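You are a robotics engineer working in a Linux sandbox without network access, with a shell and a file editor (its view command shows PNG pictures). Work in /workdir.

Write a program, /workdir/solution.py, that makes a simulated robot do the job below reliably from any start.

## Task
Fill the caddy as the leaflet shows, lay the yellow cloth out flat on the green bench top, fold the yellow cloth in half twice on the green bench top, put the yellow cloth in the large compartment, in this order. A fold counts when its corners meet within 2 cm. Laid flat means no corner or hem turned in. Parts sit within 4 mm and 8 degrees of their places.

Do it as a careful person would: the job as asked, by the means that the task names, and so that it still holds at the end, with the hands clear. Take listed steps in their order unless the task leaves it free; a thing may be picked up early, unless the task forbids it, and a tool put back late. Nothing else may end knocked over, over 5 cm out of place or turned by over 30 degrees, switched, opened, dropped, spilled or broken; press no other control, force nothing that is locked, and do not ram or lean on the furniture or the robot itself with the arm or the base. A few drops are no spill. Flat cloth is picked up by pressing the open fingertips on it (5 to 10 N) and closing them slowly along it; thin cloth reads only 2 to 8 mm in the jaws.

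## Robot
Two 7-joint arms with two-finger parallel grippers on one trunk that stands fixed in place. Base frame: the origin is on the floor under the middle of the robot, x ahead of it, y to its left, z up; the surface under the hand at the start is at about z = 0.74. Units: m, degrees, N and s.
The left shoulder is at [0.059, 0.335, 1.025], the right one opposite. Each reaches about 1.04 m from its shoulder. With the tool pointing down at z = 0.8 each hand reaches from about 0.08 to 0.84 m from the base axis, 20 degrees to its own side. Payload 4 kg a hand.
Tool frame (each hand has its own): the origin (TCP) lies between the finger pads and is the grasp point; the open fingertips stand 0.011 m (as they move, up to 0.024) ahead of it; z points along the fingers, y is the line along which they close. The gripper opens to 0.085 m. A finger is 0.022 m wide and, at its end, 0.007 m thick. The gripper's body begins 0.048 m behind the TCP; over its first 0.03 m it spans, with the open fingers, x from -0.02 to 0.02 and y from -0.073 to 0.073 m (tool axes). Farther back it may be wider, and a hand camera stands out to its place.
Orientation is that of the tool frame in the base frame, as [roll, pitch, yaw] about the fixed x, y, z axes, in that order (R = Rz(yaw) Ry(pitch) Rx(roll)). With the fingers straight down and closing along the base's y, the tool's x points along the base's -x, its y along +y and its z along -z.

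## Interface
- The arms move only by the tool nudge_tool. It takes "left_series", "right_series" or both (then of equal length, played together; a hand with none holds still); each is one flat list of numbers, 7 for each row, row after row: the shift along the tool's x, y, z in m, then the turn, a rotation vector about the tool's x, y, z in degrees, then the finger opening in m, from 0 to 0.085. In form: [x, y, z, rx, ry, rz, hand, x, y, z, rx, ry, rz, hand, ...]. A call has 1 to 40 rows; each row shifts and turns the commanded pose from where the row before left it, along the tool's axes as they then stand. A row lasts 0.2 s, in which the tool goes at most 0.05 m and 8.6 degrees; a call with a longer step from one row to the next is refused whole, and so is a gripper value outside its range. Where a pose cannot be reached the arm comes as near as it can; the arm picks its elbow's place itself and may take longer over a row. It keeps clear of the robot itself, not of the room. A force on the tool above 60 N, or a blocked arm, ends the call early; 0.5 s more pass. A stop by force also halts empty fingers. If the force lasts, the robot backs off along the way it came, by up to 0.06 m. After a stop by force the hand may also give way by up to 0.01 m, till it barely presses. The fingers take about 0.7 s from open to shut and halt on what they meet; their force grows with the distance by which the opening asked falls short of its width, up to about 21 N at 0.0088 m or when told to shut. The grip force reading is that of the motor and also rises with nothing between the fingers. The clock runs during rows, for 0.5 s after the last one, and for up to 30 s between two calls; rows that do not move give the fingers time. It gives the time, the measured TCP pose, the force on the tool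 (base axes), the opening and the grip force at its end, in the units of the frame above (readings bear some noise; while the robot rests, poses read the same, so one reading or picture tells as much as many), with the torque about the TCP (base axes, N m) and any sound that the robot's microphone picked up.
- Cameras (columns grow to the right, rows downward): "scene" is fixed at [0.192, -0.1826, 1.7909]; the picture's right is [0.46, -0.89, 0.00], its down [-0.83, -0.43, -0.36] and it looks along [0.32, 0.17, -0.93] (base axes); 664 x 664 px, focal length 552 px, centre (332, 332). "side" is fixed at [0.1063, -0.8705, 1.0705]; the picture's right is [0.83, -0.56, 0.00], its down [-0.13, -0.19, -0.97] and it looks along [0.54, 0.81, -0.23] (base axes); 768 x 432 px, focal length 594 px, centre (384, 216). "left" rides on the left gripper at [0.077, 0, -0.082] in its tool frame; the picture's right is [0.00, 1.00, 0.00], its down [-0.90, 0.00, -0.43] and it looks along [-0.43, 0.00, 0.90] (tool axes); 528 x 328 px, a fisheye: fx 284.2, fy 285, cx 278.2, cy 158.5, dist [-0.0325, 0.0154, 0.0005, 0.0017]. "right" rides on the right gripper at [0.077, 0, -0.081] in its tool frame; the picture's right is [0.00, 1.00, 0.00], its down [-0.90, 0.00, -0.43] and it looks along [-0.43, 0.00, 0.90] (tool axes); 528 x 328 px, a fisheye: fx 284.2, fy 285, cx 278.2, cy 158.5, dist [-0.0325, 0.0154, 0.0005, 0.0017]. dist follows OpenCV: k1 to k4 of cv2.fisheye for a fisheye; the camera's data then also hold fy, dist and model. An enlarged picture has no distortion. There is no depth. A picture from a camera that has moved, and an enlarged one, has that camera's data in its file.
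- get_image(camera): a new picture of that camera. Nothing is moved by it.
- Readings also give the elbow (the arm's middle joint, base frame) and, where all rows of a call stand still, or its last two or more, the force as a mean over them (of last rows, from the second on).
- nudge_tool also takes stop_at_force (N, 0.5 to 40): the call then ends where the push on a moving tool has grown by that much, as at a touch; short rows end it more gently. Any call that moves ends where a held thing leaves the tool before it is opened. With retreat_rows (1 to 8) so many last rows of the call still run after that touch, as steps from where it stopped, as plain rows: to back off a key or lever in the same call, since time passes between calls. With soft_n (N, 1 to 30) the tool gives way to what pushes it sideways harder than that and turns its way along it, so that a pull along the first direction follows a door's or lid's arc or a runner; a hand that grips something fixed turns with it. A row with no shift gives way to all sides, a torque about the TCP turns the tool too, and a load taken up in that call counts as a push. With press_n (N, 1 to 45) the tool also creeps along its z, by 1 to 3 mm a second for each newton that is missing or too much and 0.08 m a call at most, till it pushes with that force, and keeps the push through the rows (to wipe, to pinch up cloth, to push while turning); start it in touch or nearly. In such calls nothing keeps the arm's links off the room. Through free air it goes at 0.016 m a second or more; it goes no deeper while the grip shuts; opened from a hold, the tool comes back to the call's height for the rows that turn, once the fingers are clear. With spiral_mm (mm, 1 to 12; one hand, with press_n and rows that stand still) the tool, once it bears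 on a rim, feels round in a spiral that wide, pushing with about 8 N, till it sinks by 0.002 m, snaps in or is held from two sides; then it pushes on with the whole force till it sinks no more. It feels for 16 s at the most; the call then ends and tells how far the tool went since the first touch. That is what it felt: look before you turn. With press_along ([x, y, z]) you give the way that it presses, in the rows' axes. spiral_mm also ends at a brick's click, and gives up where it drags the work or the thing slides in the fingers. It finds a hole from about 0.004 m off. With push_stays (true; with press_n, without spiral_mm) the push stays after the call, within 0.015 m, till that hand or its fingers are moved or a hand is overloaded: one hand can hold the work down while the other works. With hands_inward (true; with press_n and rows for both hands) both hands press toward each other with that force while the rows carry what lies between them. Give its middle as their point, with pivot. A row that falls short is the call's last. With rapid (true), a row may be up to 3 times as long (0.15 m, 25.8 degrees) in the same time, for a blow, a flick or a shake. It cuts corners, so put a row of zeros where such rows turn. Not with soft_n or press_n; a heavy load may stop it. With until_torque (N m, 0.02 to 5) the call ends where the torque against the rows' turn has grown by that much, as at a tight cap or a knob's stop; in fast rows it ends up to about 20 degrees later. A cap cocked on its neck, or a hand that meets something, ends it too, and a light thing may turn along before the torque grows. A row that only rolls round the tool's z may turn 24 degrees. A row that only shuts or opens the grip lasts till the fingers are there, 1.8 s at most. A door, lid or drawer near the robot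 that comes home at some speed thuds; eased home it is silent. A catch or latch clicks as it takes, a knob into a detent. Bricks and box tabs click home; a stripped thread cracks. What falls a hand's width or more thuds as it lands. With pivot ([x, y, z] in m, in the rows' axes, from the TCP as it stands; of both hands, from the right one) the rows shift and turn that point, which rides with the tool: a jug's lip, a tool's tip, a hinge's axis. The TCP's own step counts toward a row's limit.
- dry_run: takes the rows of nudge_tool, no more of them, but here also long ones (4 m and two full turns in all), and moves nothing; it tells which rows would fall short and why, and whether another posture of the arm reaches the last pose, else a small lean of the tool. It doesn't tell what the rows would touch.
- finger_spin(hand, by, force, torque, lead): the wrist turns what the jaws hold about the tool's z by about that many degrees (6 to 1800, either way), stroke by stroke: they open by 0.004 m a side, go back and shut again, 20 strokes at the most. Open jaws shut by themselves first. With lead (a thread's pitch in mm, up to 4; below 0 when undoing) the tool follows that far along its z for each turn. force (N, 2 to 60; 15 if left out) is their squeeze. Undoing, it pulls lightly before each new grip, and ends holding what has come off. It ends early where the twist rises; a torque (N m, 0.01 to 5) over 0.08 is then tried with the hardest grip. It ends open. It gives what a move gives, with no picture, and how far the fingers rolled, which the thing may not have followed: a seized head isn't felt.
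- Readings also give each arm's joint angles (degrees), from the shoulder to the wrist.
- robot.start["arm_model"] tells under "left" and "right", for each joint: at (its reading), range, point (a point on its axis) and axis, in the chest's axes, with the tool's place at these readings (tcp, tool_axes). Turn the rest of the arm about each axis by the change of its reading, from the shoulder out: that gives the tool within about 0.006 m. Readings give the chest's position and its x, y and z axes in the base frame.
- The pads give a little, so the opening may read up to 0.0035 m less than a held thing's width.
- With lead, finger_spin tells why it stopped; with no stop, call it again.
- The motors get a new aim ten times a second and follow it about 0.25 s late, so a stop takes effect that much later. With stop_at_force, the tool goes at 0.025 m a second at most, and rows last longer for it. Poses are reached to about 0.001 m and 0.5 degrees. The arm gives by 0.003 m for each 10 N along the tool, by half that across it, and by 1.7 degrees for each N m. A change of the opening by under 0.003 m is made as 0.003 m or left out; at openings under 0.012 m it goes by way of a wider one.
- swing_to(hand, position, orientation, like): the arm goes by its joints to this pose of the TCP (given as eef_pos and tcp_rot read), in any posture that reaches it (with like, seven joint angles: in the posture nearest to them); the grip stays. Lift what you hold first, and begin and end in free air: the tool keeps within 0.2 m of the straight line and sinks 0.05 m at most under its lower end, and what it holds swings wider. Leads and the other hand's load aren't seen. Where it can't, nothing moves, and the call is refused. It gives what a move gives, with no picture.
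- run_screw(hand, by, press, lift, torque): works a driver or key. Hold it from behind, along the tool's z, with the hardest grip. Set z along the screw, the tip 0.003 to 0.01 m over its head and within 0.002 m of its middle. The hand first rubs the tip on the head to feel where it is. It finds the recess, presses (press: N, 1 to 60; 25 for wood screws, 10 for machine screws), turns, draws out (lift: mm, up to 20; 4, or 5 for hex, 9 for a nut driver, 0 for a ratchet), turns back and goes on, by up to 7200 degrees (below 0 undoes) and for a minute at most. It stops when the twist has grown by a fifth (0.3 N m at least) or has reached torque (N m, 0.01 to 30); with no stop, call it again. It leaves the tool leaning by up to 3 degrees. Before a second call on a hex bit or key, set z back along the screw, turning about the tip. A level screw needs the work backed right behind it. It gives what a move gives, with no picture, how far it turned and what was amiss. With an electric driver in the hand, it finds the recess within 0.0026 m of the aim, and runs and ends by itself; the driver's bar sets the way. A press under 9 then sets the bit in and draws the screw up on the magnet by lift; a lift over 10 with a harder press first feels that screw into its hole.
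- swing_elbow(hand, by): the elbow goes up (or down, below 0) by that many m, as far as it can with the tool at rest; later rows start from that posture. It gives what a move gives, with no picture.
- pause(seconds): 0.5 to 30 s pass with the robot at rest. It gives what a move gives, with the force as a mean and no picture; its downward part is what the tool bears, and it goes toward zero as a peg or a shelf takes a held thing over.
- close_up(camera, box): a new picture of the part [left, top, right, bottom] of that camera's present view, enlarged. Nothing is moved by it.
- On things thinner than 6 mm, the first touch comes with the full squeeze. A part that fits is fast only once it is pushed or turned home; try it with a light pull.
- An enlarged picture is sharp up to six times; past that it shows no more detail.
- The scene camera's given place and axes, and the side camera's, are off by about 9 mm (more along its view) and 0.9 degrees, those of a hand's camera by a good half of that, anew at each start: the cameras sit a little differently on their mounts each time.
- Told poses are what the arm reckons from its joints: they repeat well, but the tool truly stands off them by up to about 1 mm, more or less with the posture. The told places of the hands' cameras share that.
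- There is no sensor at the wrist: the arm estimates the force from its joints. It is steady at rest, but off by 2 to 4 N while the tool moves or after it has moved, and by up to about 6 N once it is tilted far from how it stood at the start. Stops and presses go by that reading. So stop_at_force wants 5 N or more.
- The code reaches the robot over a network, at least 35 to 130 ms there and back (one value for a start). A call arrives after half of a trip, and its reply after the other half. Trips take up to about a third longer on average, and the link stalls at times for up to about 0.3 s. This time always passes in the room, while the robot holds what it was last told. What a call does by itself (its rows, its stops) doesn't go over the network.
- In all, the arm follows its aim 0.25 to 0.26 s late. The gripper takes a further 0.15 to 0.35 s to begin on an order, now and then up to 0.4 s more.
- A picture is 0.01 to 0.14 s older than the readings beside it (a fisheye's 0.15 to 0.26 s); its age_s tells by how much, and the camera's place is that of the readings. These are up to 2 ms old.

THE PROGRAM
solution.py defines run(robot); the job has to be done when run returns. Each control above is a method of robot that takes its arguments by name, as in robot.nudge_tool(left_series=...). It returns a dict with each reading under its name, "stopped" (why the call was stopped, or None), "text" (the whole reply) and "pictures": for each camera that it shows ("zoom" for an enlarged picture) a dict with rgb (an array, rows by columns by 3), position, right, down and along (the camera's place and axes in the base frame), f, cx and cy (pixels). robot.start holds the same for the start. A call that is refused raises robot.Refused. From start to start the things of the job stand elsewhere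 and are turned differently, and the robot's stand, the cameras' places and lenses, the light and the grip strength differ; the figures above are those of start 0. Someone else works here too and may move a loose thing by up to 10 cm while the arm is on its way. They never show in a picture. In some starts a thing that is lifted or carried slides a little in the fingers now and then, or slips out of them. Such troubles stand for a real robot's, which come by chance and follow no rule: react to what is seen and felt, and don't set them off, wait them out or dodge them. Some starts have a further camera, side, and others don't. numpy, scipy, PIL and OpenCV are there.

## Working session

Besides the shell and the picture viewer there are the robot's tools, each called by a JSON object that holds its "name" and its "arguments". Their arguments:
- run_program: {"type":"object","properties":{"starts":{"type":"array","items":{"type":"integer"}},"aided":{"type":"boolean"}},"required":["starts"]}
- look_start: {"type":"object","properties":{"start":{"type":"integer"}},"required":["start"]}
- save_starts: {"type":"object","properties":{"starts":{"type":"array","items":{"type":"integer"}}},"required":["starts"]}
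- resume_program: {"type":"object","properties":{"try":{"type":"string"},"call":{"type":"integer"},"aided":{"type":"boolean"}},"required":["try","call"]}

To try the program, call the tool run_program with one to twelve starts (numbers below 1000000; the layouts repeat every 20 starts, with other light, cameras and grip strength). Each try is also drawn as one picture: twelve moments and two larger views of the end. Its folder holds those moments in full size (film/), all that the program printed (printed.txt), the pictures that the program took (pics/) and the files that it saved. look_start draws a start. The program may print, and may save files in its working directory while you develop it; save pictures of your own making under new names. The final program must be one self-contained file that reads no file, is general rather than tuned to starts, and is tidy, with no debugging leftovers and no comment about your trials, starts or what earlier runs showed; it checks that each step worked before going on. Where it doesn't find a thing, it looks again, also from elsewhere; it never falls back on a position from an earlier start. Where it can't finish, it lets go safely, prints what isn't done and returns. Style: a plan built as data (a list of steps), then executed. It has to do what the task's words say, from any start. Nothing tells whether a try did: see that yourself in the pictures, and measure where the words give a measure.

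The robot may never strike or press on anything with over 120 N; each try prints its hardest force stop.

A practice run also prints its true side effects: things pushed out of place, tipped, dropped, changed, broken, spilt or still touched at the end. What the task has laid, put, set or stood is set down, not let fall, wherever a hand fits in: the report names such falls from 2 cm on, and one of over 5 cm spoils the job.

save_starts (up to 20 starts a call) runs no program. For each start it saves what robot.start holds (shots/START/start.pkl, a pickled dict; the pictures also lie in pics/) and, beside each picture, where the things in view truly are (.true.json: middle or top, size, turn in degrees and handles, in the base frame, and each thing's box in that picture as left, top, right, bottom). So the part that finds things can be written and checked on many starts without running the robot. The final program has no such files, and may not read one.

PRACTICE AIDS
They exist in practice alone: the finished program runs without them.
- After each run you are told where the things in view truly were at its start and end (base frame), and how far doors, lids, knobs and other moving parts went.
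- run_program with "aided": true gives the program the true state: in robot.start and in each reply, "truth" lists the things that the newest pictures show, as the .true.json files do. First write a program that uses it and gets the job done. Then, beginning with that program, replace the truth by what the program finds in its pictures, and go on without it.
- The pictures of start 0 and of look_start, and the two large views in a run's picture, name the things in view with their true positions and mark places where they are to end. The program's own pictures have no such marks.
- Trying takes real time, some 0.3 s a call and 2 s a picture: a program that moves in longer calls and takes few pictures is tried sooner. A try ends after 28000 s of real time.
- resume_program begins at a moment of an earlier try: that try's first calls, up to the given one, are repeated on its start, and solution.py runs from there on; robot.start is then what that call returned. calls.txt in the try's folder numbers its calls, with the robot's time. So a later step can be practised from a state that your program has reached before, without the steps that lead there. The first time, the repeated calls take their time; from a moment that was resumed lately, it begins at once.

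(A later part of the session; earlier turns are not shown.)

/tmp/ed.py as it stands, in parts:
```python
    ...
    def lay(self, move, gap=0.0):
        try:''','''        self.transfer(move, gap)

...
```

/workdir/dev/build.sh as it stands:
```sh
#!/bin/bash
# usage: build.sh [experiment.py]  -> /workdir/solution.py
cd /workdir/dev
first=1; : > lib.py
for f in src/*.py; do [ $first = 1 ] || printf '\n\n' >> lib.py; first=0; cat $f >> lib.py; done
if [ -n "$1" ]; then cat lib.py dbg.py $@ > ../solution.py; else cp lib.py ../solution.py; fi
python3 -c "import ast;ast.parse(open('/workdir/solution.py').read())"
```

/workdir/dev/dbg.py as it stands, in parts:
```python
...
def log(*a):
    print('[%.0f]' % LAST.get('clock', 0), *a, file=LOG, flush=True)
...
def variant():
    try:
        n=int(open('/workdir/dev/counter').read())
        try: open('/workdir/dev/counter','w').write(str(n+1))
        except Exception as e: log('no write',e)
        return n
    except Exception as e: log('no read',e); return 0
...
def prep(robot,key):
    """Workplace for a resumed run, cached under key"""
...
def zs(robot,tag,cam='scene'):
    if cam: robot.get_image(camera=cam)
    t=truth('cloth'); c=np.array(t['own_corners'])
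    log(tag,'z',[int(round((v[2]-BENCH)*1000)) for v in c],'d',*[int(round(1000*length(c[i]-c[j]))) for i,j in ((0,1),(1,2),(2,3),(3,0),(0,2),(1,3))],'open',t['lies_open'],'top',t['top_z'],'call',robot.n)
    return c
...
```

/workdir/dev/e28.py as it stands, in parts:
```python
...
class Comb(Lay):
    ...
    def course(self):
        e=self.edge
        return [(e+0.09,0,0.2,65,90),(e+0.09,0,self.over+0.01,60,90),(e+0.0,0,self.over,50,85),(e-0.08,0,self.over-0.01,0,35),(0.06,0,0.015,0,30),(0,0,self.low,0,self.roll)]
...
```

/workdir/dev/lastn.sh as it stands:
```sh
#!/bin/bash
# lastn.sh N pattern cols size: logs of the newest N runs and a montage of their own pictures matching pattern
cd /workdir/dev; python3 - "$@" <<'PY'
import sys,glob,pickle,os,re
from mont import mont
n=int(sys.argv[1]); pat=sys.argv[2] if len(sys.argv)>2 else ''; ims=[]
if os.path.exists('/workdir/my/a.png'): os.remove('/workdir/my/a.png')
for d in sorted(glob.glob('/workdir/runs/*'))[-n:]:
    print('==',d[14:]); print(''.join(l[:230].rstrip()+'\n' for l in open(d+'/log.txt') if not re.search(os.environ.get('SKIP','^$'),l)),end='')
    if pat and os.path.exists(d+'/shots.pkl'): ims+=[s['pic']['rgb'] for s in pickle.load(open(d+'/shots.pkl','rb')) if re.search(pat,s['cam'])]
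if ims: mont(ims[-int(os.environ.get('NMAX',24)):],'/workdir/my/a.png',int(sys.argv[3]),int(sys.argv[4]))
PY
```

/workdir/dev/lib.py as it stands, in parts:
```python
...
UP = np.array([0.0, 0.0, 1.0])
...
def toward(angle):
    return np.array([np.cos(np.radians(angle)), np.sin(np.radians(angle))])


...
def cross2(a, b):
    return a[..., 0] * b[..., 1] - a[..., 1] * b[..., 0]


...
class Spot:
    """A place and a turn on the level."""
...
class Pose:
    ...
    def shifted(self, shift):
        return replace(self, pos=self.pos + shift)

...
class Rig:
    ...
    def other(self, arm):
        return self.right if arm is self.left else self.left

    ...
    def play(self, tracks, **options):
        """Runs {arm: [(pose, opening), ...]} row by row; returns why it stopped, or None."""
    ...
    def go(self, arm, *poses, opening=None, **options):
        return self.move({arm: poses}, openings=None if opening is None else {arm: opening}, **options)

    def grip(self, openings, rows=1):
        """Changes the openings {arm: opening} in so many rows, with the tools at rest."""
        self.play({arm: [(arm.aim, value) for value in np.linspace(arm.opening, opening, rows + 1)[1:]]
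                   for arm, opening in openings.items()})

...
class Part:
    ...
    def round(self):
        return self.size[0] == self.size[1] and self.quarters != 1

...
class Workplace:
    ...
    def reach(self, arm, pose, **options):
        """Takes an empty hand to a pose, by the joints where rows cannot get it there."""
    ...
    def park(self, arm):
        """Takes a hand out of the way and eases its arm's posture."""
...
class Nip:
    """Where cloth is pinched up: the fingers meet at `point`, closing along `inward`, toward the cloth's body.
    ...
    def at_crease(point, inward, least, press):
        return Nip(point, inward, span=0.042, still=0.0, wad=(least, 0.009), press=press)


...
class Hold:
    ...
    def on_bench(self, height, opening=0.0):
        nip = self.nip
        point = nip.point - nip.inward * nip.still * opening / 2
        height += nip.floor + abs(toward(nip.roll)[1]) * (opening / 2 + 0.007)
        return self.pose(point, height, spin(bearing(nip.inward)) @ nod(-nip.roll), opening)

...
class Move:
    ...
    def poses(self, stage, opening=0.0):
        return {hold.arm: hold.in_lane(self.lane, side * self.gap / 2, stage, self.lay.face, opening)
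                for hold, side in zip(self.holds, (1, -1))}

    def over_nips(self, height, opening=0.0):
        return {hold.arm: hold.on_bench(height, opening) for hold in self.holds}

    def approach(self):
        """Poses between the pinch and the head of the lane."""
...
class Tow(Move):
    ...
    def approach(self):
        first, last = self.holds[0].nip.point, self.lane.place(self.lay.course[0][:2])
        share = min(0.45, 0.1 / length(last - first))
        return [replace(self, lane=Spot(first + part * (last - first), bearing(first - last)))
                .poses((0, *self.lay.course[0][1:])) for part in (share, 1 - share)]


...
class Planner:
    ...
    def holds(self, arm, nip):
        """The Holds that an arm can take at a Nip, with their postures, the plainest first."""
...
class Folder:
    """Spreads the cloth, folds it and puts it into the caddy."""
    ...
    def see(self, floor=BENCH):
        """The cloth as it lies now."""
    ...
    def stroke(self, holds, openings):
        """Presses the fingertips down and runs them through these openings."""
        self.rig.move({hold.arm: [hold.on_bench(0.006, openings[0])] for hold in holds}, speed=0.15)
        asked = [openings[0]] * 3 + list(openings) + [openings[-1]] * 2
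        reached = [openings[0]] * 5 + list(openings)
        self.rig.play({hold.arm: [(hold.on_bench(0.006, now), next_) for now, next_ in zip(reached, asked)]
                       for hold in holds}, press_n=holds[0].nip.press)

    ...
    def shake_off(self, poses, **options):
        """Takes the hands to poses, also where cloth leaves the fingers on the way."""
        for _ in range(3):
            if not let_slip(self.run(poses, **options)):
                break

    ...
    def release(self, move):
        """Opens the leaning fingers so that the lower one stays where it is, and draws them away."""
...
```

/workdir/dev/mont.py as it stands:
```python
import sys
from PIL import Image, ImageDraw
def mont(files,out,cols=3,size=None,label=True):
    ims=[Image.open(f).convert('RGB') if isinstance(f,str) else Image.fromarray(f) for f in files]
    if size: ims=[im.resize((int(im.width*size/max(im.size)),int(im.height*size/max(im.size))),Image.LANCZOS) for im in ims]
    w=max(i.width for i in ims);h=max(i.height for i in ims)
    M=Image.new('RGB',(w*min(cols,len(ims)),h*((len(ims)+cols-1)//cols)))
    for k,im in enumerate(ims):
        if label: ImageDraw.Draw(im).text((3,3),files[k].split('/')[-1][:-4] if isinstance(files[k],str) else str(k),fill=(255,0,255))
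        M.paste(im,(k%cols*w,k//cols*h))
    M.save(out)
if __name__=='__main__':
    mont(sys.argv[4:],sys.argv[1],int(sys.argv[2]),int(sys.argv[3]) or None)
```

View /workdir/my/a.png

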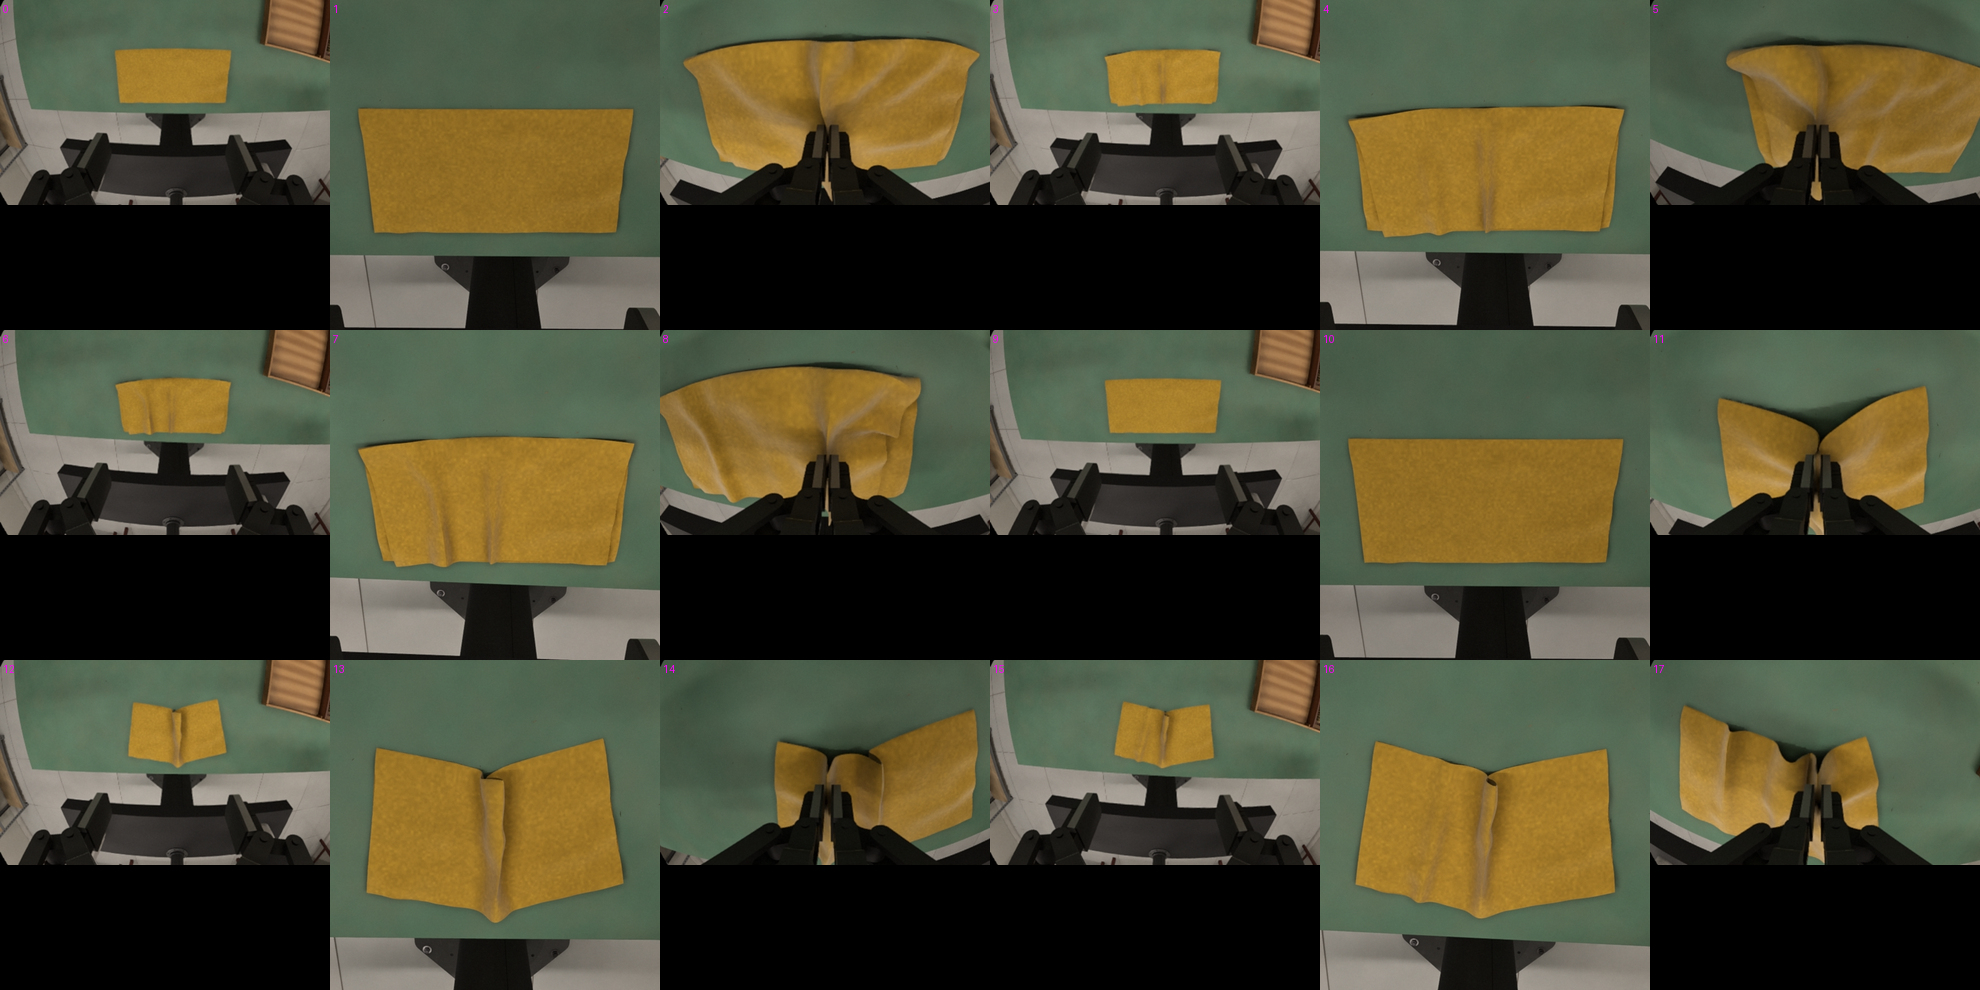

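```bash
cd /workdir/dev
cat > e40.py <<'EOF'
def fold2(robot,F,span,press,inset,lift,height,mid,opening=0.044,pics=True):
    place,rig=F.place,F.rig
    sheet=F.sheet or F.see(); spot, spine = sheet.spot, toward(sheet.spot.yaw + 90)
    spine *= np.sign(spine @ F.closed)
    for trail in sorted((toward(spot.yaw + turn) for turn in (0, 180)), key=lambda way: -way[1]):
        move=F.planner.move((Nip.at_crease(spot.xy+spine*(sheet.size[1]/2-mid), trail, 0.0009, 4),),0.0,F.combing_lanes)
        if move: break
    h=move.holds[0]; arm=h.arm
    first=replace(h,nip=replace(h.nip,point=spot.xy+spine*(sheet.size[1]/2-inset),span=span,press=press))
    place.park(rig.other(arm)); place.reach(arm,first.on_bench(0.06,span),opening=span,speed=0.24)
    F.stroke([first],np.linspace(span,0,int(span/0.0065)+2)); w=[arm.width]
    rig.play({arm:[(arm.aim.shifted(0.001*min(r,6)*UP),0.0) for r in range(1,9)]}); w.append(arm.width)
    if lift: rig.go(arm,first.on_bench(lift),speed=0.1); w.append(arm.width); F.shake_off({arm:first.on_bench(0.006)},speed=0.1)
    rig.grip({arm:0.03},3); F.shake_off({arm:first.on_bench(0.06,0.03)}); rig.go(arm,h.on_bench(0.06,opening),opening=opening,still=2)
    if pics: zs(robot,'ridge',arm.side)
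    if height:
        rig.go(arm,h.on_bench(height,opening),speed=0.1)
        ops=list(np.linspace(opening,0,8)); rig.play({arm:[(h.on_bench(height,now),nx) for now,nx in zip([opening]*2+ops,ops+[0,0])]})
    else:
        F.stroke([h],np.linspace(opening,0,8)); rig.play({arm:[(arm.aim.shifted(0.001*min(r,6)*UP),0.0) for r in range(1,9)]})
    v=[arm.width]; F.run(move.over_nips(0.05),speed=0.1); v.append(arm.width)
    if pics: robot.get_image(camera=arm.side)
    log('TRIAL',span,press,inset,lift,height,mid,np.round(np.array(w)*1000,1),np.round(np.array(v)*1000,1))
    F.run(*move.approach(),move.poses(move.lay.course[0]),speed=0.15,still=2)
    F.run(*map(move.poses,move.lay.course[1:]),speed=0.1,still=1)
    F.release(move); F.see(); zs(robot,'F2',None)
    F.hand = np.sign(cross2(trail, F.closed)); F.closed = toward(move.lane.yaw + 135 * F.hand)
EOF
cat > e41.py <<'EOF'
@exp
def run(robot):
    place=prep(robot,'46'); F=Folder(place); k=variant()
    F.where=Spot(np.array([0.44,0.017]),90.0); F.layers=2; F.closed=np.array([1.0,0])
    fold2(robot,F,*PLANS[k])
PLANS=[(0.084,7,0.025,0,0.012,0.073),(0.084,7,0.025,0.035,0.007,0.073),(0.07,7,0.025,0,0,0.073)]
EOF
echo 0 > counter; ./build.sh e40.py e41.py
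```

```text
(no output)
```

{"name": "resume_program", "arguments": {"try": "117_start46", "call": 231, "aided": true}}

```text
start 46: the program ran to its end; ended at 558 s after 24 calls; force stops 0; side effects: none; picture: runs/132_start46/film.png
truly, at the start (base frame, m): wooden caddy middle [0.641, -0.393, 0.755], turned -4.0 degrees; divider middle [0.452, 0.17, 0.758], turned -109.0 degrees; cream shoe brush middle [0.583, 0.347, 0.759], turned -99.0 degrees; black shoe brush middle [0.701, -0.064, 0.759], turned -90.0 degrees; round dauber middle [0.623, 0.014, 0.758], turned 81.0 degrees; red wax tin middle [0.419, 0.379, 0.752], turned 139.0 degrees; yellow cloth middle [0.674, 0.166, 0.763], its own corners [[0.662, 0.178, 0.741], [0.679, 0.072, 0.742], [0.612, 0.201, 0.741], [0.651, 0.269, 0.742]], 19% lying open; green bench top top [0.68, -0.1, 0.74], turned -90.0 degrees; large compartment top [0.646, -0.334, 0.746], turned -4.0 degrees
truly, at the end (base frame, m): wooden caddy middle [0.642, -0.396, 0.755], turned -4.0 degrees; divider middle [0.639, -0.448, 0.764], turned 176.0 degrees; cream shoe brush middle [0.607, -0.482, 0.765], turned 176.0 degrees; black shoe brush middle [0.603, -0.535, 0.765], turned 176.0 degrees; round dauber middle [0.703, -0.489, 0.764], turned 50.0 degrees; red wax tin middle [0.7, -0.542, 0.758], turned 33.0 degrees; yellow cloth middle [0.484, 0.18, 0.743], its own corners [[0.415, 0.25, 0.748], [0.421, 0.255, 0.749], [0.419, 0.254, 0.744], [0.418, 0.251, 0.741]], 26% lying open; green bench top top [0.68, -0.1, 0.74], turned -90.0 degrees; large compartment top [0.646, -0.337, 0.746], turned -4.0 degrees
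```

{"name": "resume_program", "arguments": {"try": "117_start46", "call": 231, "aided": true}}

```text
start 46: the program ran to its end; ended at 561 s after 26 calls; force stops 0; side effects: none; picture: runs/133_start46/film.png
truly, at the start (base frame, m): wooden caddy middle [0.641, -0.393, 0.755], turned -4.0 degrees; divider middle [0.452, 0.17, 0.758], turned -109.0 degrees; cream shoe brush middle [0.583, 0.347, 0.759], turned -99.0 degrees; black shoe brush middle [0.701, -0.064, 0.759], turned -90.0 degrees; round dauber middle [0.623, 0.014, 0.758], turned 81.0 degrees; red wax tin middle [0.419, 0.379, 0.752], turned 139.0 degrees; yellow cloth middle [0.674, 0.166, 0.763], its own corners [[0.662, 0.178, 0.741], [0.679, 0.072, 0.742], [0.612, 0.201, 0.741], [0.651, 0.269, 0.742]], 19% lying open; green bench top top [0.68, -0.1, 0.74], turned -90.0 degrees; large compartment top [0.646, -0.334, 0.746], turned -4.0 degrees
truly, at the end (base frame, m): wooden caddy middle [0.642, -0.396, 0.755], turned -4.0 degrees; divider middle [0.639, -0.448, 0.764], turned 176.0 degrees; cream shoe brush middle [0.607, -0.482, 0.765], turned 176.0 degrees; black shoe brush middle [0.603, -0.535, 0.765], turned 176.0 degrees; round dauber middle [0.703, -0.489, 0.764], turned 50.0 degrees; red wax tin middle [0.7, -0.542, 0.758], turned 33.0 degrees; yellow cloth middle [0.484, 0.173, 0.743], its own corners [[0.422, 0.24, 0.746], [0.43, 0.254, 0.75], [0.42, 0.25, 0.744], [0.419, 0.248, 0.741]], 27% lying open; green bench top top [0.68, -0.1, 0.74], turned -90.0 degrees; large compartment top [0.646, -0.337, 0.746], turned -4.0 degrees
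```

{"name": "resume_program", "arguments": {"try": "117_start46", "call": 231, "aided": true}}

```text
start 46: the program ran to its end; ended at 557 s after 25 calls; force stops 0; side effects: none; picture: runs/134_start46/film.png
truly, at the start (base frame, m): wooden caddy middle [0.641, -0.393, 0.755], turned -4.0 degrees; divider middle [0.452, 0.17, 0.758], turned -109.0 degrees; cream shoe brush middle [0.583, 0.347, 0.759], turned -99.0 degrees; black shoe brush middle [0.701, -0.064, 0.759], turned -90.0 degrees; round dauber middle [0.623, 0.014, 0.758], turned 81.0 degrees; red wax tin middle [0.419, 0.379, 0.752], turned 139.0 degrees; yellow cloth middle [0.674, 0.166, 0.763], its own corners [[0.662, 0.178, 0.741], [0.679, 0.072, 0.742], [0.612, 0.201, 0.741], [0.651, 0.269, 0.742]], 19% lying open; green bench top top [0.68, -0.1, 0.74], turned -90.0 degrees; large compartment top [0.646, -0.334, 0.746], turned -4.0 degrees
truly, at the end (base frame, m): wooden caddy middle [0.642, -0.396, 0.755], turned -4.0 degrees; divider middle [0.639, -0.448, 0.764], turned 176.0 degrees; cream shoe brush middle [0.607, -0.482, 0.765], turned 176.0 degrees; black shoe brush middle [0.603, -0.535, 0.765], turned 176.0 degrees; round dauber middle [0.703, -0.489, 0.764], turned 50.0 degrees; red wax tin middle [0.7, -0.542, 0.758], turned 33.0 degrees; yellow cloth middle [0.496, 0.169, 0.745], its own corners [[0.449, 0.245, 0.745], [0.466, 0.254, 0.75], [0.426, 0.245, 0.747], [0.429, 0.247, 0.741]], 27% lying open; green bench top top [0.68, -0.1, 0.74], turned -90.0 degrees; large compartment top [0.646, -0.337, 0.746], turned -4.0 degrees
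```

```bash
cd /workdir/dev; ./lastn.sh 3 . 6 330
```

```text
== 132_start46
[496] SEE 0 cover 0.52 size [300. 150.] lacks [144, 143, 144, 41]  | open 0.5 top 0.751 d 3 292 10 295 294 293
[518] ridge z [6, 4, 1, 11] d 2 262 10 263 262 263 open 0.43 top 0.771 call 11
[529] TRIAL 0.084 7 0.025 0 0.012 0.073 [5.9 5.9] [4.7 4.7]
[558] SEE 1 cover 0.26 size [152. 151.] lacks [208, 154, 153, 144]  | open 0.26 top 0.755 d 8 5 4 8 7 9
[558] F2 z [8, 9, 4, 1] d 8 5 4 8 7 9 open 0.26 top 0.755 call 24
== 133_start46
[496] SEE 0 cover 0.52 size [300. 150.] lacks [144, 144, 144, 42]  | open 0.5 top 0.751 d 3 292 10 295 294 293
[520] ridge z [6, 4, 1, 11] d 2 266 10 268 267 267 open 0.43 top 0.773 call 13
[531] TRIAL 0.084 7 0.025 0.035 0.007 0.073 [5.9 5.5 5.5] [5.1 4.7]
[561] SEE 1 cover 0.26 size [154. 153.] lacks [210, 156, 155, 143]  | open 0.27 top 0.756 d 17 12 4 10 10 15
[561] F2 z [6, 10, 4, 1] d 17 12 4 10 10 15 open 0.27 top 0.756 call 26
== 134_start46
[496] SEE 0 cover 0.52 size [301. 150.] lacks [144, 143, 144, 41]  | open 0.5 top 0.751 d 3 292 10 295 294 293
[512] ridge z [6, 4, 1, 11] d 2 276 11 278 277 277 open 0.44 top 0.77 call 11
[526] TRIAL 0.07 7 0.025 0 0 0.073 [8.2 7.4] [3.9 3.5]
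[556] SEE 1 cover 0.28 size [172. 159.] lacks [207, 157, 147, 146]  | open 0.27 top 0.767 d 20 41 7 20 23 39
[556] F2 z [5, 10, 7, 1] d 20 41 7 20 23 39 open 0.27 top 0.767 call 25
```

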